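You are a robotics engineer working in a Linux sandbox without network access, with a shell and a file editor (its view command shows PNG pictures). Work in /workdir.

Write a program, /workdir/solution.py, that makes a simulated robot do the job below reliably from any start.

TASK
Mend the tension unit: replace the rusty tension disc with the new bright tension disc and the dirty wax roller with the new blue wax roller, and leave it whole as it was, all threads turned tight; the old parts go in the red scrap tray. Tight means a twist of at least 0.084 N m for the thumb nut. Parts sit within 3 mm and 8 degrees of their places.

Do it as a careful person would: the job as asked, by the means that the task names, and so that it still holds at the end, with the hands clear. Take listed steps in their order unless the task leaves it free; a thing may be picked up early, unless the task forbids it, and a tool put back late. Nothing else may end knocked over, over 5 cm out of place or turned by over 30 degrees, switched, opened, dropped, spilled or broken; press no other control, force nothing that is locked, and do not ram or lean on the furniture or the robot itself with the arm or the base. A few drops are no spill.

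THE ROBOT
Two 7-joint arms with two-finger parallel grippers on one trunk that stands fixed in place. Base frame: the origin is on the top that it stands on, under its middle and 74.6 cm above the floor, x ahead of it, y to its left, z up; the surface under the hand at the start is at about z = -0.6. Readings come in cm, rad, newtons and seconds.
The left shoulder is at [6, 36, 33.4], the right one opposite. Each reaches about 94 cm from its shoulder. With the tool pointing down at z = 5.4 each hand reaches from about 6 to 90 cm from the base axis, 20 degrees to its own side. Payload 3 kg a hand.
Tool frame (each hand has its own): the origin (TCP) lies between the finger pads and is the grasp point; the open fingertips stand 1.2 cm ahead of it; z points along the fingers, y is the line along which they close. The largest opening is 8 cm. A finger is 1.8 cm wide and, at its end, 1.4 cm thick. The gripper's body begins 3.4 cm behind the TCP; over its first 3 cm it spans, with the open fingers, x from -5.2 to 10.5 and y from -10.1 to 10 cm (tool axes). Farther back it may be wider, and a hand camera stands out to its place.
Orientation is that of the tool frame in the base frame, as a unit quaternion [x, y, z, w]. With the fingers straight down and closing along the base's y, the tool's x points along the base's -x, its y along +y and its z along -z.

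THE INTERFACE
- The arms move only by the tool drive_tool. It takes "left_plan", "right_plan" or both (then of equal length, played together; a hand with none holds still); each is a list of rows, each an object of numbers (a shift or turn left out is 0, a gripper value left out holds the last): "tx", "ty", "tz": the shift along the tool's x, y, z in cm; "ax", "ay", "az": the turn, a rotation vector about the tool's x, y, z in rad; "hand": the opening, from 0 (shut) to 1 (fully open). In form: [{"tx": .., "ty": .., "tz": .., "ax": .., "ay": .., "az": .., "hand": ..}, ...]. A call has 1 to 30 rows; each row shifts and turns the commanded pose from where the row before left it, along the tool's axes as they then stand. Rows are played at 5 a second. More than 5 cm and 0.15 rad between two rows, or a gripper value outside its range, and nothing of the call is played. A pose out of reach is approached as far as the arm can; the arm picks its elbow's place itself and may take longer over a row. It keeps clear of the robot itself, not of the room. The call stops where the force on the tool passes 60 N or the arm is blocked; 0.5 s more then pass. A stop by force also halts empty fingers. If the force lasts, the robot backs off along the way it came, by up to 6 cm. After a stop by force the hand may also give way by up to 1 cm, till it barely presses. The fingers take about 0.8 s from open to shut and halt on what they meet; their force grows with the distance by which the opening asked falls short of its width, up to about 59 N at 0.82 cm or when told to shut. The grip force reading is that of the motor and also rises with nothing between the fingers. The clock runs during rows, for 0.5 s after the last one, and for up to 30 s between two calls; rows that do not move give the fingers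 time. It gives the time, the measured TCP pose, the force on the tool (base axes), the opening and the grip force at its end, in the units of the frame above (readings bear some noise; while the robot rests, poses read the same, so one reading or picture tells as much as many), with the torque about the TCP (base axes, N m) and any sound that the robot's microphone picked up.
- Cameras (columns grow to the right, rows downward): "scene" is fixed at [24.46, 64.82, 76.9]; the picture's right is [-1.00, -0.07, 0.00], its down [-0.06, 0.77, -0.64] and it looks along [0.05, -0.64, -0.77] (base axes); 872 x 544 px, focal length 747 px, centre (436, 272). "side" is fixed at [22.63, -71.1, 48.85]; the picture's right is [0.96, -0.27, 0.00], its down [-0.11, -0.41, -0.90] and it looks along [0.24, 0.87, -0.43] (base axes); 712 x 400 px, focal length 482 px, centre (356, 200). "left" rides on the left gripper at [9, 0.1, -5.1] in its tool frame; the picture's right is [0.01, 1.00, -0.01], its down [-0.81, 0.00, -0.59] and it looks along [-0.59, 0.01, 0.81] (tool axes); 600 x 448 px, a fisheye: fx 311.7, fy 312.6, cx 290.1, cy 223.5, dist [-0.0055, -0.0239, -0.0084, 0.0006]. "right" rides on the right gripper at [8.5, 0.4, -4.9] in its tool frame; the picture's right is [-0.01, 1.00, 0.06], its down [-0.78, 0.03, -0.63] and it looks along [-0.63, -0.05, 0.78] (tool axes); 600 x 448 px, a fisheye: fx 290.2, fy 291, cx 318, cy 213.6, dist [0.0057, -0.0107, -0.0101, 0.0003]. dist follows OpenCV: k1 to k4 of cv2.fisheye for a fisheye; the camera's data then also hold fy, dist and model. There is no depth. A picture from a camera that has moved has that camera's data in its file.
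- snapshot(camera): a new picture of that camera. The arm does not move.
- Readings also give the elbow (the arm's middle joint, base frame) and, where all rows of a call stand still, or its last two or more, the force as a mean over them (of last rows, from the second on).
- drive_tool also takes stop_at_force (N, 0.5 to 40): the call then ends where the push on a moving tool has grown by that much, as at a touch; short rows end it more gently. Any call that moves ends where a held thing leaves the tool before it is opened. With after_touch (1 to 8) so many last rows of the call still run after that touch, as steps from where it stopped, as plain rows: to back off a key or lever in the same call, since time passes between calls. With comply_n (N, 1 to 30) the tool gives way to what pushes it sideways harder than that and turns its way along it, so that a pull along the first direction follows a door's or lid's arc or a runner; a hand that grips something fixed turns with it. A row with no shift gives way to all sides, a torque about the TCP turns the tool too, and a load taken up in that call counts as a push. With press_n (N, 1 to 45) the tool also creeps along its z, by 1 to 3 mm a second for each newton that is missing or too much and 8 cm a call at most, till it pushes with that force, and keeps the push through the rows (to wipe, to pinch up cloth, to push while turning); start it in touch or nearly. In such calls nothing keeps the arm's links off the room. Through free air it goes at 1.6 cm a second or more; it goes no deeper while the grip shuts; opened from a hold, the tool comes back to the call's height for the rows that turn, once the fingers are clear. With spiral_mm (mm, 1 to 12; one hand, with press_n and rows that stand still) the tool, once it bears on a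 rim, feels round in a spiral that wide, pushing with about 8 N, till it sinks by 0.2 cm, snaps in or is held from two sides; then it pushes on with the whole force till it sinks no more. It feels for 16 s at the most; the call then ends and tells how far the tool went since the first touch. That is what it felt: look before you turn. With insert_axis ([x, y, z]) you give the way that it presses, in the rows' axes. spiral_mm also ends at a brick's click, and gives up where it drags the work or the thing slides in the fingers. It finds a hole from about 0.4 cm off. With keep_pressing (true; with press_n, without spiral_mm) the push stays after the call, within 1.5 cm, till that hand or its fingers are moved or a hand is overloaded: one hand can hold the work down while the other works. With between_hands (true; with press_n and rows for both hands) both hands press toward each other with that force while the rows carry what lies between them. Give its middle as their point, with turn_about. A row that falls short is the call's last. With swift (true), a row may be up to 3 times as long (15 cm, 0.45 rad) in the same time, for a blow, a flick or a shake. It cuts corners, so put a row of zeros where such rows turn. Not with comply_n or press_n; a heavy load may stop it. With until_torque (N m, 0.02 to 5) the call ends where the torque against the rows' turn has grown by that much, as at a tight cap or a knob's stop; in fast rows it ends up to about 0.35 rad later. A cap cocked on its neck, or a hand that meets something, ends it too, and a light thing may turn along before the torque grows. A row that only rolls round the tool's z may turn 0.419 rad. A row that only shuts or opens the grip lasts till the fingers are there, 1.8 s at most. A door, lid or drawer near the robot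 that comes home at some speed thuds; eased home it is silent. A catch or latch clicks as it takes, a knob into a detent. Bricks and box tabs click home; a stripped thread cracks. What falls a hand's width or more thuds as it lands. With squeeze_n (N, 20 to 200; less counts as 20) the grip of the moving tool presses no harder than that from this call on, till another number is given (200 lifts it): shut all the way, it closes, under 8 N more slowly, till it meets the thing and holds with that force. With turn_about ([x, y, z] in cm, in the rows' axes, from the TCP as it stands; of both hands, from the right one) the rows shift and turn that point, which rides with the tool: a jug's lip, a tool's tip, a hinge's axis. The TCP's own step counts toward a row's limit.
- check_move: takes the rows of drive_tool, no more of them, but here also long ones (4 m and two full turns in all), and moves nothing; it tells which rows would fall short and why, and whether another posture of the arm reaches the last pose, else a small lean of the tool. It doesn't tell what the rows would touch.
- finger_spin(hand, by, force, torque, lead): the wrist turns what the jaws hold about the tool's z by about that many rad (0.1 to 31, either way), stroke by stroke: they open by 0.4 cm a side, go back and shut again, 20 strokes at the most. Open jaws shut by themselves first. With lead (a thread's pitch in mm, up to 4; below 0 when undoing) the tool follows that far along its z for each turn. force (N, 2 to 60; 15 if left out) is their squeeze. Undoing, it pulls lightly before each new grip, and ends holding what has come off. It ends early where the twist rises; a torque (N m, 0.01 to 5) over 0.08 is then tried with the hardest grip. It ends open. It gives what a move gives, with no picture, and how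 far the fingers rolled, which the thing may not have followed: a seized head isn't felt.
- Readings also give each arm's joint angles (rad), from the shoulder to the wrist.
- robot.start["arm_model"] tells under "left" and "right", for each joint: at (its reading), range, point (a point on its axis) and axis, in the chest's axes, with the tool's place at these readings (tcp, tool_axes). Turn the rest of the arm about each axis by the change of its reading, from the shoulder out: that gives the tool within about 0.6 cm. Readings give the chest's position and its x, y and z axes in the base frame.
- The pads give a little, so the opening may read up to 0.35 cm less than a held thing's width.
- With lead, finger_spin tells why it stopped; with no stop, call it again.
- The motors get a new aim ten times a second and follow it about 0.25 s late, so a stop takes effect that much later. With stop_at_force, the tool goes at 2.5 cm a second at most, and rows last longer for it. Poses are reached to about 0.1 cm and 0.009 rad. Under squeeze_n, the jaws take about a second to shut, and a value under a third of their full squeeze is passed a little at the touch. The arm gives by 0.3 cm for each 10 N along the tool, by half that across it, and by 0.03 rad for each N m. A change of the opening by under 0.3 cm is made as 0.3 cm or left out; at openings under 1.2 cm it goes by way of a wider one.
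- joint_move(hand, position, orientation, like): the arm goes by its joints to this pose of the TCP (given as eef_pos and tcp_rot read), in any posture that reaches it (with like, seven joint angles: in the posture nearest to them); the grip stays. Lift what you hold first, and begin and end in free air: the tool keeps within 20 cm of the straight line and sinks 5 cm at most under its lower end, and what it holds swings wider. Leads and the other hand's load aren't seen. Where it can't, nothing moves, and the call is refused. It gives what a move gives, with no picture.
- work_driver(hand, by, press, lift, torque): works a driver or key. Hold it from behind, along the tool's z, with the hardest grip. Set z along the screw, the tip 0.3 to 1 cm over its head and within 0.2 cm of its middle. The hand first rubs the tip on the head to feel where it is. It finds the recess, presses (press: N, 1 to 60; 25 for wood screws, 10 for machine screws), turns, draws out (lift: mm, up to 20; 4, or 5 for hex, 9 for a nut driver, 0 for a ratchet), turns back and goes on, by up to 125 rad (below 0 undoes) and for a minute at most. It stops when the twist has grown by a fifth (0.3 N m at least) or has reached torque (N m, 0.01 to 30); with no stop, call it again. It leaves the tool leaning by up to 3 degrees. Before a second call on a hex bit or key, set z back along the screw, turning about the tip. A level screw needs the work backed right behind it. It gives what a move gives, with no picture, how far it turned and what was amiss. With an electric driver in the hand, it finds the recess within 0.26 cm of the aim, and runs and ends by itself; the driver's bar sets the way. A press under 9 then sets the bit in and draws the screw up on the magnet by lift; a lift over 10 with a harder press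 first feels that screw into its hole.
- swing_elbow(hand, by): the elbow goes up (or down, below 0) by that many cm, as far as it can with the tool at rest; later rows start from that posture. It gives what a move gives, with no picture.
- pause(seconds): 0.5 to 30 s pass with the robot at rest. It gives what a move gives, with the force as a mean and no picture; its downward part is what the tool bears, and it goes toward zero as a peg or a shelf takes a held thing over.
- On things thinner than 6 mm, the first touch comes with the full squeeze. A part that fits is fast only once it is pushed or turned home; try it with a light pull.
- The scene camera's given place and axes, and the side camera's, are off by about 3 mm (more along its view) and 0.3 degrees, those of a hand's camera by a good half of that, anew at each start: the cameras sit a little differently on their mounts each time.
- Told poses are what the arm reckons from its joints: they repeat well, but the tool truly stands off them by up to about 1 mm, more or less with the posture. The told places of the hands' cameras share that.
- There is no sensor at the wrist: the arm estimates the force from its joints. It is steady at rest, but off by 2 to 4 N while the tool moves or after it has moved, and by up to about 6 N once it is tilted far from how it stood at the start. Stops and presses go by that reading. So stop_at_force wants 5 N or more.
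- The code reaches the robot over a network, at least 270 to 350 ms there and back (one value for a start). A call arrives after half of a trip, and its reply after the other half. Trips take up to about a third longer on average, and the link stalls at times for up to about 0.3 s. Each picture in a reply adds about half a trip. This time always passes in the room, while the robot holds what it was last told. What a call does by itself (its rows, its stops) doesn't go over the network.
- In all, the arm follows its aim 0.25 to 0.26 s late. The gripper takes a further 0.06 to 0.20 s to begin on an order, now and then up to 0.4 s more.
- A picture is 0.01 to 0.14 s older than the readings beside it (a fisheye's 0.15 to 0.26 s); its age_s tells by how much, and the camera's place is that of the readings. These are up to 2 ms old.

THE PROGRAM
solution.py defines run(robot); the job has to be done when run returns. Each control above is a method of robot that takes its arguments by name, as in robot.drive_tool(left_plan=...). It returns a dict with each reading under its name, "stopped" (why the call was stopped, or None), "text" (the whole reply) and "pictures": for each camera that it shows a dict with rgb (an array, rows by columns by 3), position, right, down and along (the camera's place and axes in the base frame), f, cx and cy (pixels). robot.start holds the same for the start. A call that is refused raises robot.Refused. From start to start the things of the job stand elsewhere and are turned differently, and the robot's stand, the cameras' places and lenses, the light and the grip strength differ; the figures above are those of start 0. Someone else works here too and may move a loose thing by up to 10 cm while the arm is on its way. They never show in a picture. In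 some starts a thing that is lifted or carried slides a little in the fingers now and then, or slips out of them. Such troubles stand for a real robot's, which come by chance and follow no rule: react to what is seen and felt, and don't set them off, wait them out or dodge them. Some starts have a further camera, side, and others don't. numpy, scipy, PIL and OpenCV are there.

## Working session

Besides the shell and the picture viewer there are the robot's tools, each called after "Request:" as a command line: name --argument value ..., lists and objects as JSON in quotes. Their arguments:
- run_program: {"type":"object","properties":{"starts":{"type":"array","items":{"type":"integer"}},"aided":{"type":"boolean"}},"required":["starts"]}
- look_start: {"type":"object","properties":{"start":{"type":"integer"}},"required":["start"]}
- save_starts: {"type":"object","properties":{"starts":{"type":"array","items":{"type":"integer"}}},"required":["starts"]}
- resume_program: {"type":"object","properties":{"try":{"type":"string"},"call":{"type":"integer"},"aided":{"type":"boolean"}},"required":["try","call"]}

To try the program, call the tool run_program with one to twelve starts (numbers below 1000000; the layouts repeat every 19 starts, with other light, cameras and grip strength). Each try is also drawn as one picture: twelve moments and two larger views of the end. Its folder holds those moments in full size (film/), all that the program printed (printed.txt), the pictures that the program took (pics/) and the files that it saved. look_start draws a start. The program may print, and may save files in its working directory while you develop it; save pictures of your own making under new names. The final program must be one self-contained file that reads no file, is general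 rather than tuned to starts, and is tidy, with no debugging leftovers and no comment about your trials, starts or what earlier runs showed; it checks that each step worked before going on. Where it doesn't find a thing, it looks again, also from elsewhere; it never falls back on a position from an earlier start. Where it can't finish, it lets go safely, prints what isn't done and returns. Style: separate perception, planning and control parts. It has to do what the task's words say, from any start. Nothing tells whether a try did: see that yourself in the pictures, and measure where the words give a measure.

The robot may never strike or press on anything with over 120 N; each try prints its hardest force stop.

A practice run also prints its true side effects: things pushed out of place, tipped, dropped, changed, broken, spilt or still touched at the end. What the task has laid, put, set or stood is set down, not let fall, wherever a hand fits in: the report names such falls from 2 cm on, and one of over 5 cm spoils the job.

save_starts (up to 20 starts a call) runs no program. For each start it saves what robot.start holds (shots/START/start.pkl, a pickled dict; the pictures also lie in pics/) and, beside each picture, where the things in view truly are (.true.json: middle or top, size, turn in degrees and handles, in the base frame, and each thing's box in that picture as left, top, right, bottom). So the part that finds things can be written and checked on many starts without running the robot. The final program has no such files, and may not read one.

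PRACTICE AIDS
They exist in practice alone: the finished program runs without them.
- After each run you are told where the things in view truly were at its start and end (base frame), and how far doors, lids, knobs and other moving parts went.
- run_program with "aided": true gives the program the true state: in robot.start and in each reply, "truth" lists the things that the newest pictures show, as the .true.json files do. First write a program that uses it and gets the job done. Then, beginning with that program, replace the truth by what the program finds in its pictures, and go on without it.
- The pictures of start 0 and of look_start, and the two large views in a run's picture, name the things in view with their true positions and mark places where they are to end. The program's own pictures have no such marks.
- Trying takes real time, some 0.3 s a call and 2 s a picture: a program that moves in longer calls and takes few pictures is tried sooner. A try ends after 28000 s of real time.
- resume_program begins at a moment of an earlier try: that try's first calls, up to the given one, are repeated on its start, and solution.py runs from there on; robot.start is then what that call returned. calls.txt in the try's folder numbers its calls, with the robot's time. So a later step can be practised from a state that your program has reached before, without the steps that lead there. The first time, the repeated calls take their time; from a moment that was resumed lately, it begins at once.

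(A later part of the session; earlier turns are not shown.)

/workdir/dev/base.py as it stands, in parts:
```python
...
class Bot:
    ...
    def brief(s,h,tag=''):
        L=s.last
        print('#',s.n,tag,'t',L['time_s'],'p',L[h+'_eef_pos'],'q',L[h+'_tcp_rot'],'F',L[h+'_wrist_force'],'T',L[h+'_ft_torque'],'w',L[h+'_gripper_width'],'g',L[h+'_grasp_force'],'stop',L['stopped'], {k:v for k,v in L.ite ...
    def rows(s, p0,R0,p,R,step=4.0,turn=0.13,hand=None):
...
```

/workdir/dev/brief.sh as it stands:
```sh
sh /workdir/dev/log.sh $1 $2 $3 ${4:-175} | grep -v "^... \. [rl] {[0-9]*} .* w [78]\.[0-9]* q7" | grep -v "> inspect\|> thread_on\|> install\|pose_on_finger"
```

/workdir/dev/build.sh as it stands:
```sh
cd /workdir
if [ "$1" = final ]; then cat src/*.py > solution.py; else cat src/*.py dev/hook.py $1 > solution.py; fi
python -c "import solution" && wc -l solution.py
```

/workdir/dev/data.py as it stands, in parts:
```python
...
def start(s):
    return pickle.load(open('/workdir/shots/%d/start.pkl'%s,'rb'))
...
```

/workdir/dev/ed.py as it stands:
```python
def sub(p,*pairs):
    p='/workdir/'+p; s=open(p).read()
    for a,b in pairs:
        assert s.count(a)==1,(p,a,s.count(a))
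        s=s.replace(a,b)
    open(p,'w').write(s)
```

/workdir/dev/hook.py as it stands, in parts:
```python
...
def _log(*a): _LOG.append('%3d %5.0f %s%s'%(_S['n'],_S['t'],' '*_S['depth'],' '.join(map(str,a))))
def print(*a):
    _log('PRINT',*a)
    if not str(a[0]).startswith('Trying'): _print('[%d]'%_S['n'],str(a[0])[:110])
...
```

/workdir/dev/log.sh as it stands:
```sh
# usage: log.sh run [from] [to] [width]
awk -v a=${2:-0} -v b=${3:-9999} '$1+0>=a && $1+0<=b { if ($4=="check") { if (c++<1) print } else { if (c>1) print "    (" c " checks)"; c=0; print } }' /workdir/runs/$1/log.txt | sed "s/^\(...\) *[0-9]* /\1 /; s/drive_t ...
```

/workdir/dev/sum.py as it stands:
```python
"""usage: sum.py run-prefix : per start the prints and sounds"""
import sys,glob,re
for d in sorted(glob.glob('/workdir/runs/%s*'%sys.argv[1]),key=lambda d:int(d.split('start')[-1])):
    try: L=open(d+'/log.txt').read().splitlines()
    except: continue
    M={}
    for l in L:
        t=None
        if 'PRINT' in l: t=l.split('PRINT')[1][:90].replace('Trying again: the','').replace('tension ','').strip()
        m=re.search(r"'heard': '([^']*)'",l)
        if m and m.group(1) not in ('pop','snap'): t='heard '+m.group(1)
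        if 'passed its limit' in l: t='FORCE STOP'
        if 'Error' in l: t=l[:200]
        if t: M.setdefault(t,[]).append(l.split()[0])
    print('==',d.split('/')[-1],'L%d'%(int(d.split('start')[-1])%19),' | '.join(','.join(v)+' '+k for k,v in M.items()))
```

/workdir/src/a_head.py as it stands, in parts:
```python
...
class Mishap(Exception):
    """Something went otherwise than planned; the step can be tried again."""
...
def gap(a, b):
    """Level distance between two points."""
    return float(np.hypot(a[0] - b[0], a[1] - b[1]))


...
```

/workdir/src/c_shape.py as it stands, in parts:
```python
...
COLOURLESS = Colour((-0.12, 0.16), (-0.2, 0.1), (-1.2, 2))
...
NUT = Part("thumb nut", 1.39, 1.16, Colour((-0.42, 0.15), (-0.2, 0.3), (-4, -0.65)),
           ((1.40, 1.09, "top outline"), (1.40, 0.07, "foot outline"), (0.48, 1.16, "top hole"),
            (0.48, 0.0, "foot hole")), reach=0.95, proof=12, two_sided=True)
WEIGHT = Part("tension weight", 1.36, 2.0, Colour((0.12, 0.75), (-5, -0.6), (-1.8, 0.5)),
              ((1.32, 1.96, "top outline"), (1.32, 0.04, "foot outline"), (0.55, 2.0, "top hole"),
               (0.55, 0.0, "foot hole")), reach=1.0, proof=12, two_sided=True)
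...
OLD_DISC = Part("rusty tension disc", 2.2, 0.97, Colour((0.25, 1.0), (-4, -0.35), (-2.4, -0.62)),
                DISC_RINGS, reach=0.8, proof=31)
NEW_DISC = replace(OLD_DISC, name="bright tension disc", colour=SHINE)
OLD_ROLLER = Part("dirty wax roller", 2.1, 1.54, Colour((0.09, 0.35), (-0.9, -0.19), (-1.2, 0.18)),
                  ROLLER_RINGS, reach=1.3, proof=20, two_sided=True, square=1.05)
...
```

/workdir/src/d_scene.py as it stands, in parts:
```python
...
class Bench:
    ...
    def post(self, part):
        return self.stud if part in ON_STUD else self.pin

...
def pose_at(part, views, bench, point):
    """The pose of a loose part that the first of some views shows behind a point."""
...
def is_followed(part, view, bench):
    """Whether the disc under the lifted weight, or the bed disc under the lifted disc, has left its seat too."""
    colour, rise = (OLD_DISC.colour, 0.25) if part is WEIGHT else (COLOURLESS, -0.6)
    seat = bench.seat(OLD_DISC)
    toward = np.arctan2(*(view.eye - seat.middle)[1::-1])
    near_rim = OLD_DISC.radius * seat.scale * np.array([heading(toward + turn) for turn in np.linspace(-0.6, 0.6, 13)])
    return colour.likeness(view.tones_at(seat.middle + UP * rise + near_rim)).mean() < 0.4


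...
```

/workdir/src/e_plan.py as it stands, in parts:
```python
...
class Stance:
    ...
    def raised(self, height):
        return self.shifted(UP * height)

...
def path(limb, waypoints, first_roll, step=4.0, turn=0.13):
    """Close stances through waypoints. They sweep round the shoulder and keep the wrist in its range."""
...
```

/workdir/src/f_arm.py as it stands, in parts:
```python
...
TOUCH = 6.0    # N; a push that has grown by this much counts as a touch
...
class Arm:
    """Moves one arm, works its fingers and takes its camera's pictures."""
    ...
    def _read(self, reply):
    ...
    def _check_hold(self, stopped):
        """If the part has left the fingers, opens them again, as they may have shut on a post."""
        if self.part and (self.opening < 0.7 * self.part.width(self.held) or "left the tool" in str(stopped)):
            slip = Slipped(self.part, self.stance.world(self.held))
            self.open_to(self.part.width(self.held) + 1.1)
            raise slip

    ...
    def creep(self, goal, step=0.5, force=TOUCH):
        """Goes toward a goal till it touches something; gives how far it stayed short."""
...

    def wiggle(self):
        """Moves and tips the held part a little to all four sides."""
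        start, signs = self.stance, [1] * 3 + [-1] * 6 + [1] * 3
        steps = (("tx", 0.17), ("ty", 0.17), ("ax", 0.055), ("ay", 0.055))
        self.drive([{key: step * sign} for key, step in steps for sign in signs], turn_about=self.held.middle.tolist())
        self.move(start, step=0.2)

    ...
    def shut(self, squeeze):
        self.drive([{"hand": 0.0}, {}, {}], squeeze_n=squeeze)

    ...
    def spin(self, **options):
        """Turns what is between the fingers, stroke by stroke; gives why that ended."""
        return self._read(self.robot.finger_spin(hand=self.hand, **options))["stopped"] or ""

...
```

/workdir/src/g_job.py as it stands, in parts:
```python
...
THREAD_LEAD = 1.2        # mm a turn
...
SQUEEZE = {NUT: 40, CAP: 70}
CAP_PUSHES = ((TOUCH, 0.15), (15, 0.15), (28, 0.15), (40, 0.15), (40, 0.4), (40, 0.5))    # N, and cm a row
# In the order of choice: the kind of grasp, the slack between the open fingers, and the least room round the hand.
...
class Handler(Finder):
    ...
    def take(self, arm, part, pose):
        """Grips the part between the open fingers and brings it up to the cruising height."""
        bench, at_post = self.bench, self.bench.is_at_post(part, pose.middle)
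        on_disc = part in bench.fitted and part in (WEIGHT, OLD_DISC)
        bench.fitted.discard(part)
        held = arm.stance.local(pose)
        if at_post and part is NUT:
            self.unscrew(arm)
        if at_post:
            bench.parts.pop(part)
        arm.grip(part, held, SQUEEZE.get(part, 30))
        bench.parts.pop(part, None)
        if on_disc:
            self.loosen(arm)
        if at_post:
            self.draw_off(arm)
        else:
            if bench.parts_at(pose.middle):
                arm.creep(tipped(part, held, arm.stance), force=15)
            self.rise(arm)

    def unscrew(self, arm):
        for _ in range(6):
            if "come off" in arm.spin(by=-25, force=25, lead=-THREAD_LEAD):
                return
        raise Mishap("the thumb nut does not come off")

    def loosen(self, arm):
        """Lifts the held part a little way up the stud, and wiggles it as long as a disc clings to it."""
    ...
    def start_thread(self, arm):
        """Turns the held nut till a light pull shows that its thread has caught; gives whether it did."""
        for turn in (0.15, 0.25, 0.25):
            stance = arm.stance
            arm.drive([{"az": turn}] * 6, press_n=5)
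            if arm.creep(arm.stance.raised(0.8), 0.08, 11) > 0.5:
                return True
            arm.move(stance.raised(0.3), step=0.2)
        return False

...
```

```bash
cd /workdir && sh dev/brief.sh 043_start83 56 142 165 | grep -v "pose_at.*e-\?[0-9])\|pose_at.*e1[0-2])" | sed 's/Tz [-0-9.]* //; s/q7 [-0-9.]* //; s/{head pan[^}]*}//'
```

```text
 56 . r {6} [22.41 9.37 12.95] F [2.6 -0.7 -1.0] w 3.86 
 56 > remove weight
 57 > reach_for right weight S([34.38 17.45 7.35] yaw1.05 z[0. 0.])
 58 . r {6} [34.4 17.44 12.84] F [2.0 -0.6 0.8] w 4.14 
 59 . r {7 saf: 10} [34.42 17.4 10.26] F [0.5 -1.1 0.7] w 4.14 
 60 . r {25 saf: 6.0} [34.4 17.47 7.25] F [3.9 -0.3 -0.2] w 4.14 
 60 = reach_for P([34.38 17.45 6.15] ax[0. 0. 1.] q0.00 e0) TRUE [34.4 17.4 6.1] t0 y-95.0 @60
 60 > take right weight
 61 . r {3 squeeze_n: 30} [34.41 17.47 7.23] F [3.3 -0.5 -0.3] w 2.7 
 61 > loosen right
 61 PRINT DROP weight
 62 . r {5} [34.49 17.45 8.8] F [2.0 -1.4 -0.8] w 3.41 
 63 . r {2} [34.38 17.49 8.8] F [0.0 0.7 -1.0] w 0.96 
 64 . r {2} [34.42 17.41 8.8] F [2.1 0.0 -0.6] w 3.86 
 64 PRINT Trying again: the weight slipped out of the fingers.
 64 > remove weight
 67 = pose_at weight P([33.57 16.69 4.13] ax[-0.73 -0.6 0.33] q0.38 e13) TRUE [34.4 17.4 6.1] t0 y-95.0 @67
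 67 = pose_at weight P([34.55 17.41 6.07] ax[-0.09 0.05 0.99] q0.75 e33) TRUE [34.4 17.4 6.1] t0 y-95.0 @67
 73 = pose_on_post weight P([34.39 17.46 6.13] ax[-0.01 -0.03 1. ] q0.50 e22) TRUE [34.4 17.4 6.1] t0 y-95.0 @73
 73 = inspect_post P([34.39 17.46 6.13] ax[0. 0. 1.] q0.50 e22) TRUE [34.4 17.4 6.1] t0 y-95.0 @73
 74 > reach_for right weight S([34.39 17.46 7.33] yaw1.05 z[-0. -0.])
 75 . r {9} [34.37 17.45 12.88] F [1.5 -0.8 1.2] w 4.16 
 76 . r {7 saf: 10} [34.35 17.46 10.1] F [2.7 -0.8 0.9] w 4.16 
 77 . r {24 saf: 6.0} [34.37 17.43 7.3] F [2.1 -0.5 -0.9] w 4.16 
 77 = reach_for P([34.39 17.46 6.13] ax[0. 0. 1.] q0.50 e22) TRUE [34.4 17.4 6.1] t0 y-95.0 @77
 77 > take right weight
 78 . r {3 squeeze_n: 30} [34.37 17.42 7.28] F [2.2 -0.6 -0.9] w 2.7 
 79 . r {13} [34.31 17.44 11.73] F [3.5 -0.7 -3.1] w 2.7 
 80 . r {2} [34.33 17.44 12.89] F [3.5 -0.8 -2.6] w 2.7 
 80 > lay_aside right
 81 = in_hand weight was [-0.04 0. 1.17] now P([-0.04 0.04 1.11] ax[ 0.02 0.01 -1. ] q0.56 e27) TRUE [ 0.01 -0.04 1.16] t0
 83 . r {11} [21.37 0.4 12.97] F [1.5 -2.0 -2.6] w 2.7 
 84 = in_hand weight was [-0.04 0.04 1.11] now P([-0.04 0.02 1.12] ax[ 0.02 -0. -1. ] q0.59 e29) TRUE [-0. 0.01 1.17] t1
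 85 . r {4} [21.27 0.44 5.5] F [1.0 -0.4 -1.3] w 2.7 
 86 . r {12 saf: 6.0} [21.42 0.43 2.78] F [1.2 -1.0 -0.6] w 2.7 
 87 . r {15 saf: 6.0} [21.44 0.42 2.05] F [1.0 -2.3 0.2] w 2.7 row 9: touch 
 89 . r {2} [21.44 0.42 2.05] F [1.5 -2.0 -0.6] w 3.81 
 90 . r {3} [21.44 0.45 4.55] F [1.1 -1.2 -1.1] w 3.81 
 92 . r {6} [21.47 0.47 12.9] F [1.6 -1.1 -1.4] w 3.81 
 92 > scrap rusty disc
 92 > see_tray
 95 PRINT TRAYSHIFT [-3.76 -2.24 0. ]
 96 > reach_for right rusty disc S([34.38 17.45 6.3 ] yaw1.05 z[0. 0.])
 97 . r {13} [34.34 17.48 12.71] F [2.7 -0.7 2.5] w 5.86 
 98 . r {10 saf: 10} [34.35 17.44 9.09] F [0.2 -1.0 1.2] w 5.86 
 99 . r {24 saf: 6.0} [34.31 17.48 6.22] F [1.4 -1.7 0.4] w 5.86 
 99 = reach_for P([34.38 17.45 5.42] ax[0. 0. 1.] q0.00 e0) TRUE [27.3 15.6 0.8] t166 y-95.0 @99
 99 > take right rusty disc
100 . r {3 squeeze_n: 30} [34.38 17.45 6.2] F [0.7 -3.0 -0.9] w 0.99 
101 . r {2} [34.32 17.45 6.18] F [1.2 -1.6 -1.0] w 5.82 
101 PRINT Trying again: the fingers did not close on the rusty disc.
101 > scrap rusty disc
101 > see_tray
104 PRINT TRAYSHIFT [0.09 2.2 0. ]
114 = likely_places rusty disc ([27.33 15.53 0.37]) TRUE [27.3 15.6 0.8] t166 y-95.0 @114
117 = pose_at rusty disc P([27.36 15.68 0.83] ax[-0.14 0.18 -0.97] q0.73 e49) TRUE [27.3 15.6 0.8] t166 y-95.0 @117
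120 = pose_at rusty disc P([27.37 15.68 0.83] ax[-0.16 0.18 -0.97] q0.75 e54) TRUE [27.3 15.6 0.8] t166 y-95.0 @120
120 = inspect (P([27.37 15.68 0.91] ax[-0.16 0.18 -0.97] q0.75 e54),(V117,V120)) TRUE [27.3 15.6 0.8] t166 y-95.0 @120
121 > reach_for right rusty disc S([27.51 15.53 1.76] yaw2.87 z[-0.16 0.18])
122 . r {19} [28.01 15.04 12.91] F [1.4 -0.2 -0.4] w 5.9 
123 . r {22 saf: 10} [28.0 15.01 4.51] F [2.1 -0.7 2.1] w 5.9 
124 PRINT Trying again: the rusty disc is not to be seen where it was.
124 > scrap rusty disc
124 > see_tray
130 = pose_at rusty disc P([27.35 15.67 0.84] ax[-0.13 0.17 -0.98] q0.72 e48) TRUE [27.3 15.6 0.8] t166 y-95.0 @130
133 = pose_at rusty disc P([27.36 15.67 0.87] ax[-0.17 0.17 -0.97] q0.76 e54) TRUE [27.3 15.6 0.8] t166 y-95.0 @133
133 = inspect (P([27.36 15.67 0.9 ] ax[-0.17 0.17 -0.97] q0.76 e54),(V130,V133)) TRUE [27.3 15.6 0.8] t166 y-95.0 @133
134 > reach_for right rusty disc S([27.51 15.52 1.75] yaw2.87 z[-0.17 0.17])
135 . r {19} [27.98 15.08 12.85] F [3.5 -1.4 -0.8] w 5.9 
136 . r {21 saf: 10} [27.9 15.07 4.43] F [3.0 -1.0 -0.1] w 5.9 
138 . r {23 saf: 6.0} [27.49 15.46 1.76] F [2.2 -0.4 -0.1] w 5.9 
138 = reach_for P([27.36 15.67 0.9 ] ax[-0.17 0.17 -0.97] q0.76 e54) TRUE [27.3 15.6 0.8] t166 y-95.0 @138
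138 > take right rusty disc
139 . r {3 squeeze_n: 30} [27.49 15.46 1.76] F [2.1 -0.4 0.0] w 4.35 
140 . r {7} [27.71 15.17 12.87] F [2.3 -0.4 -2.0] w 4.35 
141 = in_hand rusty disc was [0. 0. 0.89] now P([0. 0.03 0.83] ax[ 0. -0.01 1. ] q0.65 e46) TRUE [0.03 0.04 0.9 ] t166
```

```bash
cd /workdir && grep -n "snap\|pop" runs/043_start80/log.txt | cut -c1-200; sh dev/brief.sh 043_start80 426 452 165 | grep -v "pose_at.*e-\?[0-9])\|pose_at.*e1[0-2])" | sed 's/Tz [-0-9.]* //; s/q7 [-0-9.]* //; s/{head pan[^}]*}//'
```

```text
385:329  1041   . drive_tool r {'right_plan': 7} [35.29, 9.07, 9.53] F [1.7, 0.3, -0.1] Tz 0.0 w 3.59 q7 0.098  {'heard': 'pop'}
515:442  1247   . drive_tool r {'right_plan': 18, 'stop_at_force': 6.0} [35.3, 9.1, 8.39] F [1.1, -0.2, 1.5] Tz 0.17 w 0.0 q7 0.147 row 14: touch {'heard': 'snap'}
426 . r {8} [24.35 9.06 12.42] F [-0.4 -0.2 0.2] w 2.88 
427 = in_hand retaining cap was [-0.04 0. 0.7 ] now P([-0.04 -0.03 0.68] ax[ 0.04 -0.06 -1. ] q0.74 e26) TRUE [-0.01 -0.06 0.84] t0
429 . r {7} [35.24 9.07 12.32] F [0.4 -1.1 1.1] w 2.88 
429 > line_up right S([35.21 9.04 7.06] yaw1.05 z[ 0.03 -0.06])
430 . r {5} [35.19 9.05 9.34] F [1.2 -0.5 1.4] w 2.88 
431 = in_hand retaining cap was [-0.04 -0.03 0.68] now P([-0.04 -0.02 0.67] ax[ 0.02 -0.05 -1. ] q0.77 e28) TRUE [-0.01 -0.02 0.77] t1
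432 . r {4} [35.22 9.0 8.56] F [1.3 -0.9 1.4] w 2.88 
432 = line_up S([35.22 9.02 7.06] yaw1.05 z[ 0.03 -0.04]) TRUE [35.2 9.0 7.8] t2 y-111.0 @432
432 > enter right S([35.22 9.02 8.1 ] yaw1.05 z[ 0.03 -0.04])
433 . r {8 saf: 6.0} [35.23 9.0 7.47] F [1.4 -0.6 1.7] w 2.88 
433 = enter True TRUE [35.3 9.0 6.7] t2 y-111.0 @433
433 = thread_on S([35.22 9.02 7.06] yaw1.05 z[ 0.03 -0.04]) TRUE [35.3 9.0 6.7] t2 y-111.0 @433
434 . r {7 saf: 6.0} [35.25 8.99 7.25] F [1.3 -1.0 3.2] w 2.88 row 5: touch 
436 . r {2} [35.25 8.99 7.24] F [1.8 -0.1 1.5] w 3.98 
437 . r {3} [35.14 9.08 9.67] F [0.4 -1.0 0.3] w 3.98 
439 . r {3} [35.09 9.1 12.39] F [1.0 -1.4 -0.6] w 3.98 
439 > push_cap right
440 . r {3 squeeze_n: 20} [35.07 9.1 12.4] F [0.9 -1.3 -0.7] w 0.0 
441 . r {2} [35.3 9.08 9.87] F [0.5 -0.1 0.8] w 0.0 
442 . r {18 saf: 6.0} [35.3 9.1 8.39] F [1.1 -0.2 1.5] w 0.0 row 14: touch {heard: snap}
444 . r {4} [35.3 9.12 12.44] F [0.8 -0.4 -0.6] w 0.0 
444 = push_cap True 
444 > check_seat retaining cap
450 = pose_on_post retaining cap P([35.29 9.05 6.53] ax[-0.02 0.04 1. ] q0.77 e28) TRUE [35.3 9.0 6.5] t0 y-111.0 @450
450 = inspect_post P([35.29 9.05 6.53] ax[0. 0. 1.] q0.77 e28) TRUE [35.3 9.0 6.5] t0 y-111.0 @450
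450 > check_scrap rusty disc
450 > see_tray
```

```bash
cd /workdir && cat > dev/b.sh <<'EOF'
sh /workdir/dev/brief.sh $1 $2 $3 ${4:-175} | grep -v "pose_at.*e-\?[0-9])\|pose_at.*e1[0-2])" | sed 's/Tz [-0-9.]* //; s/q7 [-0-9.]* //; s/head pan tilt: \[[^]]*\]//; s/{}//'
EOF
sh dev/b.sh 043_start81 243 268
cat > solution.py <<'EOF'
def run(robot):
    def d(rows,**k):
        r=robot.drive_tool(right_plan=rows,**k)
        t=[t for t in r.get('truth') or [] if isinstance(t,dict) and 'cap' in t['name']]
        print(k,rows[0],r['right_eef_pos'],r['right_wrist_force'],r['right_gripper_width'],(r['stopped'] or '')[:20],r.get('heard'),t and t[0]['centre'])
        if r['stopped']: robot.pause(seconds=0.5)
    for f,s in ((15,.15),(28,.15),(40,.15)):
        d([{'tz':s}]*min(30,int(3.2/s)),stop_at_force=f)
    d([{'tz':-1.0}]*3)
EOF
```

```text
243 . r {8} [34.96 16.08 11.88] F [-3.6 -1.0 -0.4] w 2.67 
243 > line_up right S([34.92 16.09 8.2 ] yaw1.05 z[-0.03 0.01])
244 . r {3} [34.9 16.09 10.58] F [-2.3 -1.3 1.0] w 2.67 
245 = in_hand thumb nut was [0.02 0.01 0.89] now P([ 0.02 -0. 0.89] ax[-0.01 0.01 -1. ] q0.52 e22) TRUE [ 0.07 -0.06 0.87] t2
245 PRINT DROP thumb nut
246 . r {4} [34.87 16.07 9.88] F [-2.6 -0.7 1.3] w 3.36 
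247 . r {2} [34.86 16.07 9.86] F [-2.4 -0.8 1.3] w 0.0 
248 . r {2} [34.86 16.07 9.86] F [-2.4 -0.7 1.3] w 3.89 
248 PRINT Trying again: the thumb nut slipped out of the fingers.
251 = pose_at thumb nut P([34.83 16.25 3.61] ax[0.05 0.68 0.73] q0.39 e13) TRUE [34.9 16.1 7.9] t0 y-92.0 @251
257 = pose_on_post thumb nut P([34.84 16.09 7.96] ax[0.02 0.03 1. ] q0.74 e36) TRUE [34.9 16.1 7.9] t0 y-92.0 @257
257 = inspect_post P([34.84 16.09 7.96] ax[-0. -0. 1.] q0.74 e36) TRUE [34.9 16.1 7.9] t0 y-92.0 @257
258 > reach_for right thumb nut S([34.84 16.09 8.79] yaw1.05 z[0. 0.])
259 . r {9} [34.89 16.01 11.85] F [-2.0 -0.1 -1.0] w 5.16 
260 . r {1 saf: 10} [34.84 16.17 11.66] F [-1.3 -1.4 0.6] w 4.18 
261 . r {24 saf: 6.0} [34.76 16.14 8.74] F [-0.4 -0.4 0.5] w 4.18 
261 = reach_for P([34.84 16.09 7.96] ax[-0. -0. 1.] q0.74 e36) TRUE [34.9 16.1 7.9] t0 y-92.0 @261
261 > take right thumb nut
261 > unscrew right
262 . finger_spin r {by: -25 force: 25 lead: -1.2} [34.86 16.12 8.7] F [-2.5 -1.2 -0.7] w 4.21 it turns too hard or the strokes slip at about 1.62 N m {finge
263 . finger_spin r {by: -25 force: 25 lead: -1.2} [34.86 16.14 8.68] F [-2.2 1.0 0.4] w 4.15 it turns too hard or the strokes slip at about 1.37 N m {finger
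264 . finger_spin r {by: -25 force: 25 lead: -1.2} [34.86 16.11 8.66] F [-4.3 -1.0 0.6] w 4.23 it turns too hard or the strokes slip at about 1.61 N m {fing
265 . finger_spin r {by: -25 force: 25 lead: -1.2} [34.87 16.1 8.65] F [-2.0 -0.4 0.9] w 4.23 it turns too hard or the strokes slip at about 1.27 N m {finger
266 . finger_spin r {by: -25 force: 25 lead: -1.2} [34.85 16.1 8.64] F [-2.5 0.5 0.1] w 4.15 it turns too hard or the strokes slip at about 1.60 N m {fingers 
267 . finger_spin r {by: -25 force: 25 lead: -1.2} [34.87 16.12 8.61] F [-1.2 0.8 -0.8] w 4.26 it turns too hard or the strokes slip at about 1.62 N m {finge
267 PRINT Trying again: the thumb nut does not come off.
```

Request:
resume_program --try "043_start80" --call 443 --aided true

```text
start 80: the program ran to its end; ended at 1261 s after 7 calls; force stops 0; side effects: none; picture: runs/044_start80/film.png
truly, at the start (base frame, cm): bed disc middle [36.4, 18.9, 4.0], turned -97.0 degrees; bright tension disc middle [41.6, 50.1, 1.0], turned -149.0 degrees; tension weight middle [36.4, 18.9, 5.6], turned -97.0 degrees; blue wax roller middle [42.8, 21.1, 0.1], turned 70.0 degrees; thumb nut middle [36.4, 18.9, 7.8], turned -97.0 degrees; retaining cap middle [35.3, 8.9, 6.3], turned -97.0 degrees; rusty tension disc middle [36.4, 18.9, 4.9], turned -97.0 degrees; dirty wax roller middle [35.3, 8.9, 4.5], turned -97.0 degrees; scrap top [36.3, -14.8, -0.3], turned -105.0 degrees; leaflet middle [60.4, 20.1, 12.5], turned -93.0 degrees; red scrap tray middle [36.3, -14.8, 0.9], turned -105.0 degrees
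truly, at the end (base frame, cm): bed disc middle [36.4, 18.9, 4.0], turned -97.0 degrees; bright tension disc middle [36.4, 18.9, 4.9], turned 27.0 degrees; tension weight middle [36.4, 18.9, 5.6], turned -96.0 degrees; blue wax roller middle [35.3, 9.0, 4.5], turned 172.0 degrees; thumb nut middle [36.4, 18.9, 7.8], turned 166.0 degrees; retaining cap middle [35.3, 9.0, 6.5], turned -111.0 degrees; rusty tension disc middle [37.3, -11.7, 0.2], turned -112.0 degrees; dirty wax roller middle [37.5, -17.0, 0.5], turned -51.0 degrees; scrap top [36.3, -14.8, -0.3], turned -105.0 degrees; red scrap tray middle [36.3, -14.8, 0.9], turned -105.0 degrees; leaflet middle [60.4, 20.1, 12.5], turned -93.0 degrees
{'stop_at_force': 15} {'tz': 0.15} [35.31, 9.11, 8.4] [1.3, -0.2, 1.7] 0.0 stopped in row 5 (ri None [35.3, 9.0, 6.5]
{'stop_at_force': 28} {'tz': 0.15} [35.3, 9.12, 8.4] [0.6, 0.2, 2.1] 0.0 stopped in row 8 (ri None [35.3, 9.0, 6.5]
{'stop_at_force': 40} {'tz': 0.15} [35.31, 9.13, 8.4] [0.6, 0.1, 2.6] 0.0 stopped in row 11 (r None [35.3, 9.0, 6.5]
{} {'tz': -1.0} [35.31, 8.99, 11.37] [0.4, 0.0, -0.8] 0.0  None [35.3, 9.0, 6.5]
```

```bash
cd /workdir && cat > solution.py <<'EOF'
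def run(robot):
    def show(k,r):
        t=[t for t in r.get('truth') or [] if isinstance(t,dict) and 'nut' in t['name']]
        print(k,r['right_eef_pos'],r['right_wrist_force'],r['right_ft_torque'][2],r['right_gripper_width'],(r['stopped'] or '')[:70],r.get('heard'),r.get('fingers rolled'),t and (t[0]['centre'],t[0]['yaw'],t[0]['tilt']))
    def d(rows,**k):
        r=robot.drive_tool(right_plan=rows,**k); show((k,rows[0]),r)
        if r['stopped']: robot.pause(seconds=0.5)
    def s(**k): show(k,robot.finger_spin(hand='right',**k)); d([{}])
    d([{'hand':0.0},{},{}],squeeze_n=40)
    d([{'tz':-.08}]*10,stop_at_force=11)
    d([{'az':-.1}]*6,until_torque=0.4)
    d([{'az':.15}]*8,until_torque=0.4)
    d([{'tz':-.08}]*10,stop_at_force=11)
    s(by=-6,force=25,lead=-1.2)
EOF
```

```text
(no output)
```

Request:
resume_program --try "043_start81" --call 261 --aided true

```text
start 81: the program ran to its end; ended at 756 s after 7 calls; force stops 0; side effects: tu nut is still touched; picture: runs/045_start81/film.png
truly, at the start (base frame, cm): bed disc middle [34.9, 16.1, 3.6], turned -89.0 degrees; bright tension disc middle [33.6, 31.0, 0.4], turned 47.0 degrees; tension weight middle [34.9, 16.1, 5.2], turned -89.0 degrees; blue wax roller middle [46.3, 40.3, -0.2], turned 166.0 degrees; thumb nut middle [34.9, 16.1, 7.3], turned -89.0 degrees; retaining cap middle [35.1, 6.4, 5.9], turned -89.0 degrees; rusty tension disc middle [34.9, 16.1, 4.5], turned -89.0 degrees; dirty wax roller middle [35.1, 6.4, 4.1], turned -89.0 degrees; scrap top [38.2, -19.4, -0.5], turned -76.0 degrees; leaflet middle [61.7, 4.7, 13.3], turned -77.0 degrees; red scrap tray middle [38.2, -19.4, 0.5], turned -76.0 degrees
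truly, at the end (base frame, cm): bed disc middle [34.9, 16.0, 3.6], turned -93.0 degrees; bright tension disc middle [34.9, 16.1, 4.5], turned 17.0 degrees; tension weight middle [34.9, 16.0, 5.2], turned -150.0 degrees; blue wax roller middle [46.3, 40.3, -0.2], turned 166.0 degrees; thumb nut middle [35.0, 16.1, 10.1], turned 134.0 degrees; retaining cap middle [35.1, 6.4, 5.9], turned -89.0 degrees; rusty tension disc middle [37.7, -16.7, -0.1], turned -75.0 degrees; dirty wax roller middle [35.1, 6.4, 4.1], turned -89.0 degrees; scrap top [38.3, -19.3, -0.5], turned -76.0 degrees; leaflet middle [61.7, 4.7, 13.3], turned -77.0 degrees; red scrap tray middle [38.3, -19.3, 0.5], turned -76.0 degrees
({'squeeze_n': 40}, {'hand': 0.0}) [34.85, 16.08, 8.73] [-0.4, -4.4, 1.2] 0.14 2.67  None None ([34.9, 16.1, 7.9], -92.0, 0)
({'stop_at_force': 11}, {'tz': -0.08}) [34.78, 16.16, 9.57] [-0.7, -0.5, -2.3] -0.05 2.67  None None ([34.8, 16.2, 8.8], -92.0, 0)
({'until_torque': 0.4}, {'az': -0.1}) [34.89, 16.11, 9.56] [-0.7, -0.7, 0.9] -0.01 2.67  None None ([34.9, 16.1, 8.7], -57.0, 0)
({'until_torque': 0.4}, {'az': 0.15}) [34.84, 16.14, 9.55] [-0.1, 1.0, -1.3] -0.08 2.67  None None ([34.9, 16.1, 8.7], -126.0, 0)
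({'stop_at_force': 11}, {'tz': -0.08}) [34.86, 16.16, 10.32] [-0.1, 0.3, -1.9] -0.19 2.67  None None ([34.9, 16.2, 9.5], -126.0, 0)
{'by': -6, 'force': 25, 'lead': -1.2} [34.97, 16.17, 10.91] [-1.3, -1.7, -1.5] -0.09 2.7 it has come off its thread and is still held None -4.538 ([35.0, 16.1, 10.1], 134.0, 0)
({}, {}) [34.96, 16.17, 10.9] [-1.2, -1.5, -1.6] -0.09 2.67  None None ([35.0, 16.1, 10.1], 134.0, 0)
```

```bash
cd /workdir && cat > /tmp/e.py <<'EOF'
import sys; sys.path.insert(0,'/workdir/dev')
from ed import sub
sub('src/g_job.py',
('''        on_disc = part in bench.fitted and part in (WEIGHT, OLD_DISC)
''',''),
('''        if on_disc:
''','''        if at_post and part in (WEIGHT, OLD_DISC, NEW_DISC):
'''),
('''    def unscrew(self, arm):
        for _ in range(6):
            if "come off" in arm.spin(by=-25, force=25, lead=-THREAD_LEAD):
                return
        raise Mishap("the thumb nut does not come off")
''','''    def unscrew(self, arm):
        """Undoes the nut between the open fingers, unless it only lies on the end of the stud."""
        arm.shut(SQUEEZE[NUT])
        spins = (arm.spin(by=-25, force=25, lead=-THREAD_LEAD) for _ in range(6))
        if arm.withstands_pull() and not any("come off" in ending for ending in spins):
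            raise Mishap("the thumb nut does not come off")
'''),
('''            if arm.creep(arm.stance.raised(0.8), 0.08, 11) > 0.5:
''','''            if arm.withstands_pull():
'''),
('((TOUCH, 0.15), (15, 0.15), (28, 0.15), (40, 0.15),','((22, 0.15), (40, 0.15),'))
sub('src/f_arm.py',
('''    def wiggle(self):
''','''    def withstands_pull(self):
        """Pulls lightly upward on what the fingers hold; gives whether that stayed where it is."""
        return self.creep(self.stance.raised(0.8), 0.08, 11) > 0.5

    def wiggle(self):
'''))
sub('src/d_scene.py',
('''    colour, rise = (OLD_DISC.colour, 0.25) if part is WEIGHT else (COLOURLESS, -0.6)
''','''    colour = OLD_DISC.colour if OLD_DISC in bench.fitted else COLOURLESS
    rise = 0.25 if part is WEIGHT else -0.6
'''))
EOF
python /tmp/e.py
cat > solution.py <<'EOF'
def run(robot):
    def d(rows,**k):
        r=robot.drive_tool(right_plan=rows,**k)
        t=[t for t in r.get('truth') or [] if isinstance(t,dict) and 'cap' in t['name']]
        print(k,rows[0],r['right_eef_pos'],r['right_wrist_force'],r['right_gripper_width'],(r['stopped'] or '')[:20],r.get('heard'),t and t[0]['centre'])
        if r['stopped']: robot.pause(seconds=0.5)
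    d([{'tz':.15}]*22,stop_at_force=22)
    d([{'tz':-1.0}]*2)
EOF
```

```text
(no output)
```

Request:
resume_program --try "043_start80" --call 441 --aided true

```text
start 80: the program ran to its end; ended at 1251 s after 3 calls; force stops 0; side effects: none; picture: runs/046_start80/film.png
truly, at the start (base frame, cm): bed disc middle [36.4, 18.9, 4.0], turned -97.0 degrees; bright tension disc middle [41.6, 50.1, 1.0], turned -149.0 degrees; tension weight middle [36.4, 18.9, 5.6], turned -97.0 degrees; blue wax roller middle [42.8, 21.1, 0.1], turned 70.0 degrees; thumb nut middle [36.4, 18.9, 7.8], turned -97.0 degrees; retaining cap middle [35.3, 8.9, 6.3], turned -97.0 degrees; rusty tension disc middle [36.4, 18.9, 4.9], turned -97.0 degrees; dirty wax roller middle [35.3, 8.9, 4.5], turned -97.0 degrees; scrap top [36.3, -14.8, -0.3], turned -105.0 degrees; leaflet middle [60.4, 20.1, 12.5], turned -93.0 degrees; red scrap tray middle [36.3, -14.8, 0.9], turned -105.0 degrees
truly, at the end (base frame, cm): bed disc middle [36.4, 18.9, 4.0], turned -97.0 degrees; bright tension disc middle [36.4, 18.9, 4.9], turned 27.0 degrees; tension weight middle [36.4, 18.9, 5.6], turned -96.0 degrees; blue wax roller middle [35.3, 9.0, 4.5], turned 172.0 degrees; thumb nut middle [36.4, 18.9, 7.8], turned 166.0 degrees; retaining cap middle [35.3, 8.9, 6.3], turned -111.0 degrees; rusty tension disc middle [37.3, -11.7, 0.2], turned -112.0 degrees; dirty wax roller middle [37.5, -17.0, 0.5], turned -51.0 degrees; scrap top [36.3, -14.8, -0.3], turned -105.0 degrees; red scrap tray middle [36.3, -14.8, 0.9], turned -105.0 degrees; leaflet middle [60.4, 20.1, 12.5], turned -93.0 degrees
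{'stop_at_force': 22} {'tz': 0.15} [35.31, 9.09, 8.27] [-0.1, -0.5, 2.1] 0.0 stopped in row 18 (r snap [35.3, 8.9, 6.3]
{} {'tz': -1.0} [35.24, 9.07, 10.2] [0.3, -0.2, -0.4] 0.0  None [35.3, 8.9, 6.3]
```

```bash
cd /workdir && cat > dev/x_drop3.py <<'EOF'
import random as _rnd
_drive=Arm.drive; _DROPS={}
def _drive2(s,rows,**o):
    near=s.part and gap(s.stance.tcp,_JOB.bench.post(s.part))<2
    if s.part and set(o)<={'stop_at_force'} and len(rows)>=3 and s.part not in _DROPS and not any('hand' in r for r in rows) and (near or s.part not in (OLD_DISC,OLD_ROLLER)) and _R.random()<(0.25 if near else 0.05):
        _DROPS[s.part]=1; k=_R.randrange(0,min(len(rows),28 if max(abs(rows[0].get(a,0)) for a in ('tx','ty'))<1 else 5)-2); part=s.part
        rr=[dict(r) for r in rows[:k+3]]; rr[k]['hand']=min(1,(s.opening+0.7)/8)
        _log('PRINT DROP',part.name)
        s._read(s.robot.drive_tool(**{s.hand+'_plan':rr},**o))
        s._read(s.robot.drive_tool(**{s.hand+'_plan':[{'hand':0.0},{}]}))
        s._check_hold('left the tool')
    return _drive(s,rows,**o)
Arm.drive=_drive2
def _experiment(job):
    global _R,_JOB
    _JOB=job
    _R=_rnd.Random(int(job.worker.robot.start['pictures']['right']['rgb'].sum()))
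    job.run()
EOF
sh dev/build.sh dev/x_drop3.py
```

```text
1924 solution.py
```

Request:
run_program --starts '[81,83,85,86,87,88,89,90]' --aided true

```text
start 81: the program ran to its end; ended at 1316 s after 482 calls; force stops 0; side effects: none; picture: runs/047_start81/film.png
truly, at the start (base frame, cm): bed disc middle [34.9, 16.1, 3.6], turned -89.0 degrees; bright tension disc middle [33.6, 31.0, 0.4], turned 47.0 degrees; tension weight middle [34.9, 16.1, 5.2], turned -89.0 degrees; blue wax roller middle [46.3, 40.3, -0.2], turned 166.0 degrees; thumb nut middle [34.9, 16.1, 7.3], turned -89.0 degrees; retaining cap middle [35.1, 6.4, 5.9], turned -89.0 degrees; rusty tension disc middle [34.9, 16.1, 4.5], turned -89.0 degrees; dirty wax roller middle [35.1, 6.4, 4.1], turned -89.0 degrees; scrap top [38.2, -19.4, -0.5], turned -76.0 degrees; leaflet middle [61.7, 4.7, 13.3], turned -77.0 degrees; red scrap tray middle [38.2, -19.4, 0.5], turned -76.0 degrees
truly, at the end (base frame, cm): bed disc middle [34.9, 16.1, 3.6], turned -89.0 degrees; bright tension disc middle [34.9, 16.0, 4.5], turned 22.0 degrees; tension weight middle [34.9, 16.0, 5.2], turned -89.0 degrees; blue wax roller middle [35.1, 6.4, 4.1], turned 180.0 degrees; thumb nut middle [34.9, 16.1, 7.3], turned 72.0 degrees; retaining cap middle [35.1, 6.4, 5.9], turned -88.0 degrees; rusty tension disc middle [37.6, -16.6, -0.1], turned -75.0 degrees; dirty wax roller middle [39.0, -22.1, 0.2], turned -89.0 degrees; scrap top [38.3, -19.4, -0.5], turned -76.0 degrees; red scrap tray middle [38.3, -19.4, 0.5], turned -76.0 degrees
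[481] The tension unit is mended.

start 83: the program ran to its end; ended at 1390 s after 538 calls; force stops 0; side effects: none; picture: runs/047_start83/film.png
truly, at the start (base frame, cm): bed disc middle [34.4, 17.4, 4.5], turned -95.0 degrees; bright tension disc middle [24.4, 18.5, 0.3], turned 12.0 degrees; tension weight middle [34.4, 17.4, 6.1], turned -95.0 degrees; blue wax roller middle [32.2, 48.9, 1.2], turned -89.0 degrees; thumb nut middle [34.4, 17.4, 8.3], turned -95.0 degrees; retaining cap middle [33.5, 7.5, 6.8], turned -95.0 degrees; rusty tension disc middle [34.4, 17.4, 5.4], turned -95.0 degrees; dirty wax roller middle [33.5, 7.5, 5.0], turned -95.0 degrees; scrap top [33.0, -18.8, 0.2], turned -114.0 degrees; leaflet middle [58.0, 3.5, 12.7], turned -101.0 degrees; red scrap tray middle [33.0, -18.8, 1.4], turned -114.0 degrees
truly, at the end (base frame, cm): bed disc middle [34.4, 17.4, 4.5], turned -95.0 degrees; bright tension disc middle [34.4, 17.4, 5.4], turned 42.0 degrees; tension weight middle [34.4, 17.4, 6.1], turned -96.0 degrees; blue wax roller middle [33.6, 7.6, 5.0], turned 84.0 degrees; thumb nut middle [34.4, 17.4, 8.3], turned 69.0 degrees; retaining cap middle [33.5, 7.5, 6.8], turned -98.0 degrees; rusty tension disc middle [34.3, -16.3, 0.7], turned -10.0 degrees; dirty wax roller middle [31.9, -21.4, 1.0], turned -126.0 degrees; scrap top [33.0, -18.8, 0.2], turned -114.0 degrees; red scrap tray middle [33.0, -18.8, 1.4], turned -114.0 degrees
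[537] The tension unit is mended.

start 85: the program ran to its end; ended at 1346 s after 532 calls; force stops 0; side effects: none; picture: runs/047_start85/film.png
truly, at the start (base frame, cm): bed disc middle [35.0, 10.4, 4.2], turned -89.0 degrees; bright tension disc middle [48.9, 32.5, 0.1], turned 13.0 degrees; tension weight middle [35.0, 10.4, 5.7], turned -89.0 degrees; blue wax roller middle [43.0, 21.5, 0.4], turned 102.0 degrees; thumb nut middle [35.0, 10.4, 7.8], turned -89.0 degrees; retaining cap middle [35.2, 0.8, 6.4], turned -89.0 degrees; rusty tension disc middle [35.0, 10.4, 5.0], turned -89.0 degrees; dirty wax roller middle [35.2, 0.8, 4.6], turned -89.0 degrees; scrap top [37.6, -22.1, 0.0], turned -75.0 degrees; leaflet middle [66.5, -3.9, 11.8], turned -87.0 degrees; red scrap tray middle [37.6, -22.1, 1.2], turned -75.0 degrees
truly, at the end (base frame, cm): bed disc middle [35.0, 10.4, 4.2], turned -86.0 degrees; bright tension disc middle [35.0, 10.4, 5.0], turned -17.0 degrees; tension weight middle [35.0, 10.4, 5.7], turned -90.0 degrees; blue wax roller middle [35.2, 0.7, 4.6], turned 92.0 degrees; thumb nut middle [35.0, 10.4, 7.8], turned 115.0 degrees; retaining cap middle [35.2, 0.8, 6.4], turned -87.0 degrees; rusty tension disc middle [38.4, -24.9, 0.5], turned -89.0 degrees; dirty wax roller middle [37.0, -19.3, 0.8], turned -59.0 degrees; scrap top [37.6, -22.1, 0.0], turned -75.0 degrees; red scrap tray middle [37.6, -22.1, 1.2], turned -75.0 degrees
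[531] The tension unit is mended.

start 86: the program ran to its end; ended at 1423 s after 519 calls; force stops 0; side effects: none; picture: runs/047_start86/film.png
truly, at the start (base frame, cm): bed disc middle [25.9, 17.3, 3.7], turned -85.0 degrees; bright tension disc middle [42.1, 49.7, -0.4], turned -161.0 degrees; tension weight middle [25.9, 17.3, 5.2], turned -85.0 degrees; blue wax roller middle [35.4, 39.4, -0.1], turned 175.0 degrees; thumb nut middle [25.9, 17.3, 7.2], turned -85.0 degrees; retaining cap middle [26.8, 7.9, 5.8], turned -85.0 degrees; rusty tension disc middle [25.9, 17.3, 4.5], turned -85.0 degrees; dirty wax roller middle [26.8, 7.9, 4.1], turned -85.0 degrees; scrap top [28.5, -15.7, -0.4], turned -86.0 degrees; leaflet middle [55.4, 14.3, 12.1], turned -80.0 degrees; red scrap tray middle [28.5, -15.7, 0.6], turned -86.0 degrees
truly, at the end (base frame, cm): 
[518] The tension unit is mended.

start 87: the program ran to its end; ended at 1417 s after 484 calls; force stops 0; side effects: none; picture: runs/047_start87/film.png
truly, at the start (base frame, cm): bed disc middle [31.1, 18.7, 4.2], turned -91.0 degrees; bright tension disc middle [21.3, 24.2, 0.2], turned 24.0 degrees; tension weight middle [31.1, 18.7, 5.8], turned -91.0 degrees; blue wax roller middle [31.7, 39.8, 1.6], turned -9.0 degrees; thumb nut middle [31.1, 18.7, 7.9], turned -91.0 degrees; retaining cap middle [30.9, 9.1, 6.5], turned -91.0 degrees; rusty tension disc middle [31.1, 18.7, 5.1], turned -91.0 degrees; dirty wax roller middle [30.9, 9.1, 4.7], turned -91.0 degrees; scrap top [31.0, -17.3, 0.1], turned -109.0 degrees; leaflet middle [57.3, 15.5, 13.8], turned -103.0 degrees
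truly, at the end (base frame, cm): bed disc middle [31.1, 18.7, 4.2], turned -91.0 degrees; bright tension disc middle [31.2, 18.7, 5.1], turned 71.0 degrees; tension weight middle [31.1, 18.7, 5.8], turned -92.0 degrees; blue wax roller middle [30.9, 9.1, 4.7], turned -93.0 degrees; thumb nut middle [31.1, 18.7, 7.9], turned 166.0 degrees; retaining cap middle [30.9, 9.1, 6.5], turned -82.0 degrees; rusty tension disc middle [31.9, -14.7, 0.5], turned -122.0 degrees; dirty wax roller middle [30.1, -20.0, 0.8], turned -122.0 degrees; scrap top [31.0, -17.3, 0.1], turned -109.0 degrees
[483] The tension unit is mended.

start 88: the program ran to its end; ended at 1085 s after 391 calls; force stops 0; side effects: none; picture: runs/047_start88/film.png
truly, at the start (base frame, cm): bed disc middle [35.4, 5.3, 4.2], turned -91.0 degrees; bright tension disc middle [52.0, 15.1, 0.0], turned -156.0 degrees; tension weight middle [35.4, 5.3, 5.7], turned -91.0 degrees; blue wax roller middle [44.1, -2.6, 0.3], turned 154.0 degrees; thumb nut middle [35.4, 5.3, 7.8], turned -91.0 degrees; retaining cap middle [35.2, -4.5, 6.4], turned -91.0 degrees; rusty tension disc middle [35.4, 5.3, 5.0], turned -91.0 degrees; dirty wax roller middle [35.2, -4.5, 4.6], turned -91.0 degrees; scrap top [37.5, -29.5, -0.1], turned -78.0 degrees; leaflet middle [68.7, 0.5, 13.6], turned -89.0 degrees; red scrap tray middle [37.5, -29.5, 1.0], turned -78.0 degrees
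truly, at the end (base frame, cm): bed disc middle [35.4, 5.4, 4.2], turned -153.0 degrees; bright tension disc middle [35.4, 5.3, 5.0], turned -126.0 degrees; tension weight middle [35.4, 5.3, 5.7], turned -105.0 degrees; blue wax roller middle [35.2, -4.5, 4.6], turned 89.0 degrees; thumb nut middle [35.4, 5.3, 7.8], turned -172.0 degrees; retaining cap middle [35.2, -4.5, 6.4], turned -90.0 degrees; rusty tension disc middle [37.0, -26.8, 0.4], turned -154.0 degrees; dirty wax roller middle [38.1, -32.3, 0.7], turned -76.0 degrees; scrap top [37.6, -29.5, -0.1], turned -78.0 degrees; red scrap tray middle [37.6, -29.5, 1.0], turned -78.0 degrees
[390] The tension unit is mended.

start 89: the program ran to its end; ended at 1391 s after 538 calls; force stops 0; side effects: none; picture: runs/047_start89/film.png
truly, at the start (base frame, cm): bed disc middle [39.4, 19.4, 4.2], turned -95.0 degrees; bright tension disc middle [31.5, 6.3, 0.1], turned 133.0 degrees; tension weight middle [39.4, 19.4, 5.8], turned -95.0 degrees; blue wax roller middle [44.6, 38.2, 1.6], turned -143.0 degrees; thumb nut middle [39.4, 19.4, 7.9], turned -95.0 degrees; retaining cap middle [38.5, 9.7, 6.5], turned -95.0 degrees; rusty tension disc middle [39.4, 19.4, 5.1], turned -95.0 degrees; dirty wax roller middle [38.5, 9.7, 4.7], turned -95.0 degrees; scrap top [37.6, -15.5, 0.0], turned -101.0 degrees; leaflet middle [63.3, 3.3, 14.0], turned -95.0 degrees; red scrap tray middle [37.6, -15.5, 1.1], turned -101.0 degrees
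truly, at the end (base frame, cm): bed disc middle [39.4, 19.4, 4.2], turned -98.0 degrees; bright tension disc middle [39.3, 19.4, 5.1], turned -152.0 degrees; tension weight middle [39.3, 19.3, 5.8], turned -104.0 degrees; blue wax roller middle [38.5, 9.7, 4.7], turned 171.0 degrees; thumb nut middle [39.4, 19.4, 7.9], turned -9.0 degrees; retaining cap middle [38.5, 9.7, 6.6], turned -97.0 degrees; rusty tension disc middle [38.2, -12.7, 0.5], turned -134.0 degrees; dirty wax roller middle [37.1, -18.3, 0.8], turned -126.0 degrees; scrap top [37.6, -15.5, 0.0], turned -101.0 degrees
[537] The tension unit is mended.

start 90: the program ran to its end; ended at 1409 s after 523 calls; force stops 0; side effects: none; picture: runs/047_start90/film.png
truly, at the start (base frame, cm): bed disc middle [32.4, 19.7, 4.3], turned -86.0 degrees; bright tension disc middle [27.0, 58.9, 0.3], turned 36.0 degrees; tension weight middle [32.4, 19.7, 5.8], turned -86.0 degrees; blue wax roller middle [40.0, 35.8, 0.6], turned 52.0 degrees; thumb nut middle [32.4, 19.7, 7.9], turned -86.0 degrees; retaining cap middle [33.1, 10.3, 6.5], turned -86.0 degrees; rusty tension disc middle [32.4, 19.7, 5.1], turned -86.0 degrees; dirty wax roller middle [33.1, 10.3, 4.8], turned -86.0 degrees; scrap top [36.7, -16.4, 0.3], turned -88.0 degrees; leaflet middle [60.3, 25.0, 13.2], turned -73.0 degrees; red scrap tray middle [36.7, -16.4, 1.3], turned -88.0 degrees
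truly, at the end (base frame, cm): bed disc middle [32.5, 19.7, 4.3], turned -86.0 degrees; bright tension disc middle [32.4, 19.7, 5.1], turned 14.0 degrees; tension weight middle [32.4, 19.7, 5.8], turned -80.0 degrees; blue wax roller middle [33.1, 10.2, 4.8], turned 93.0 degrees; thumb nut middle [32.4, 19.7, 7.9], turned 107.0 degrees; retaining cap middle [33.1, 10.3, 6.5], turned -86.0 degrees; rusty tension disc middle [36.7, -13.7, 0.7], turned -77.0 degrees; dirty wax roller middle [36.8, -19.3, 1.0], turned -86.0 degrees; scrap top [36.7, -16.4, 0.3], turned -88.0 degrees
[522] The tension unit is mended.
```

```bash
cd /workdir; python dev/sum.py 047 | sed 's/| [0-9,]* [a-z ]* slipped out of the fingers. //g'
```

```text
== 047_start81 L5 64 DROP weight | 111 DROP rusty disc | 175 bright disc did not go on its post as it was held. | 191 DROP bright disc | 312 DROP retaining cap | 481 The unit is mended.
== 047_start83 L7 64 DROP weight | 115 DROP rusty disc | 134 rusty disc is not to be seen where it was. | 245 DROP thumb nut | 318 DROP dirty wax roller | 394 blue wax roller is not to be seen where it was. | 417 DROP blue wax roller | 474 DROP retaining cap | 537 The unit is mended.
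== 047_start85 L9 51 DROP thumb nut | 52 heard thud | 86 DROP weight | 129 DROP rusty disc | 217 DROP bright disc | 360 DROP dirty wax roller | 412 DROP blue wax roller | 468 DROP retaining cap | 531 The unit is mended.
== 047_start86 L10 48 DROP thumb nut | 144 DROP bright disc | 158 bright disc is not to be seen where it was. | 212 DROP weight | 405 DROP blue wax roller | 462 DROP retaining cap | 518 The unit is mended.
== 047_start87 L11 65 DROP weight | 140 DROP bright disc | 236 DROP thumb nut | 316 DROP dirty wax roller | 427 DROP retaining cap | 483 The unit is mended.
== 047_start88 L12 64 DROP weight | 228 DROP retaining cap | 297 DROP blue wax roller | 390 The unit is mended.
== 047_start89 L13 44 DROP thumb nut | 88 DROP weight | 153 fingers did not close on the rusty disc. | 198 rusty disc lay under the weight. | 238 DROP bright disc | 349 DROP retaining cap | 389 DROP dirty wax roller | 537 The unit is mended.
== 047_start90 L14 66 DROP weight | 115 DROP rusty disc | 168 heard thud | 269 DROP thumb nut | 321 DROP retaining cap | 411 blue wax roller is not to be seen where it was. | 434 DROP blue wax roller | 522 The unit is mended.
```

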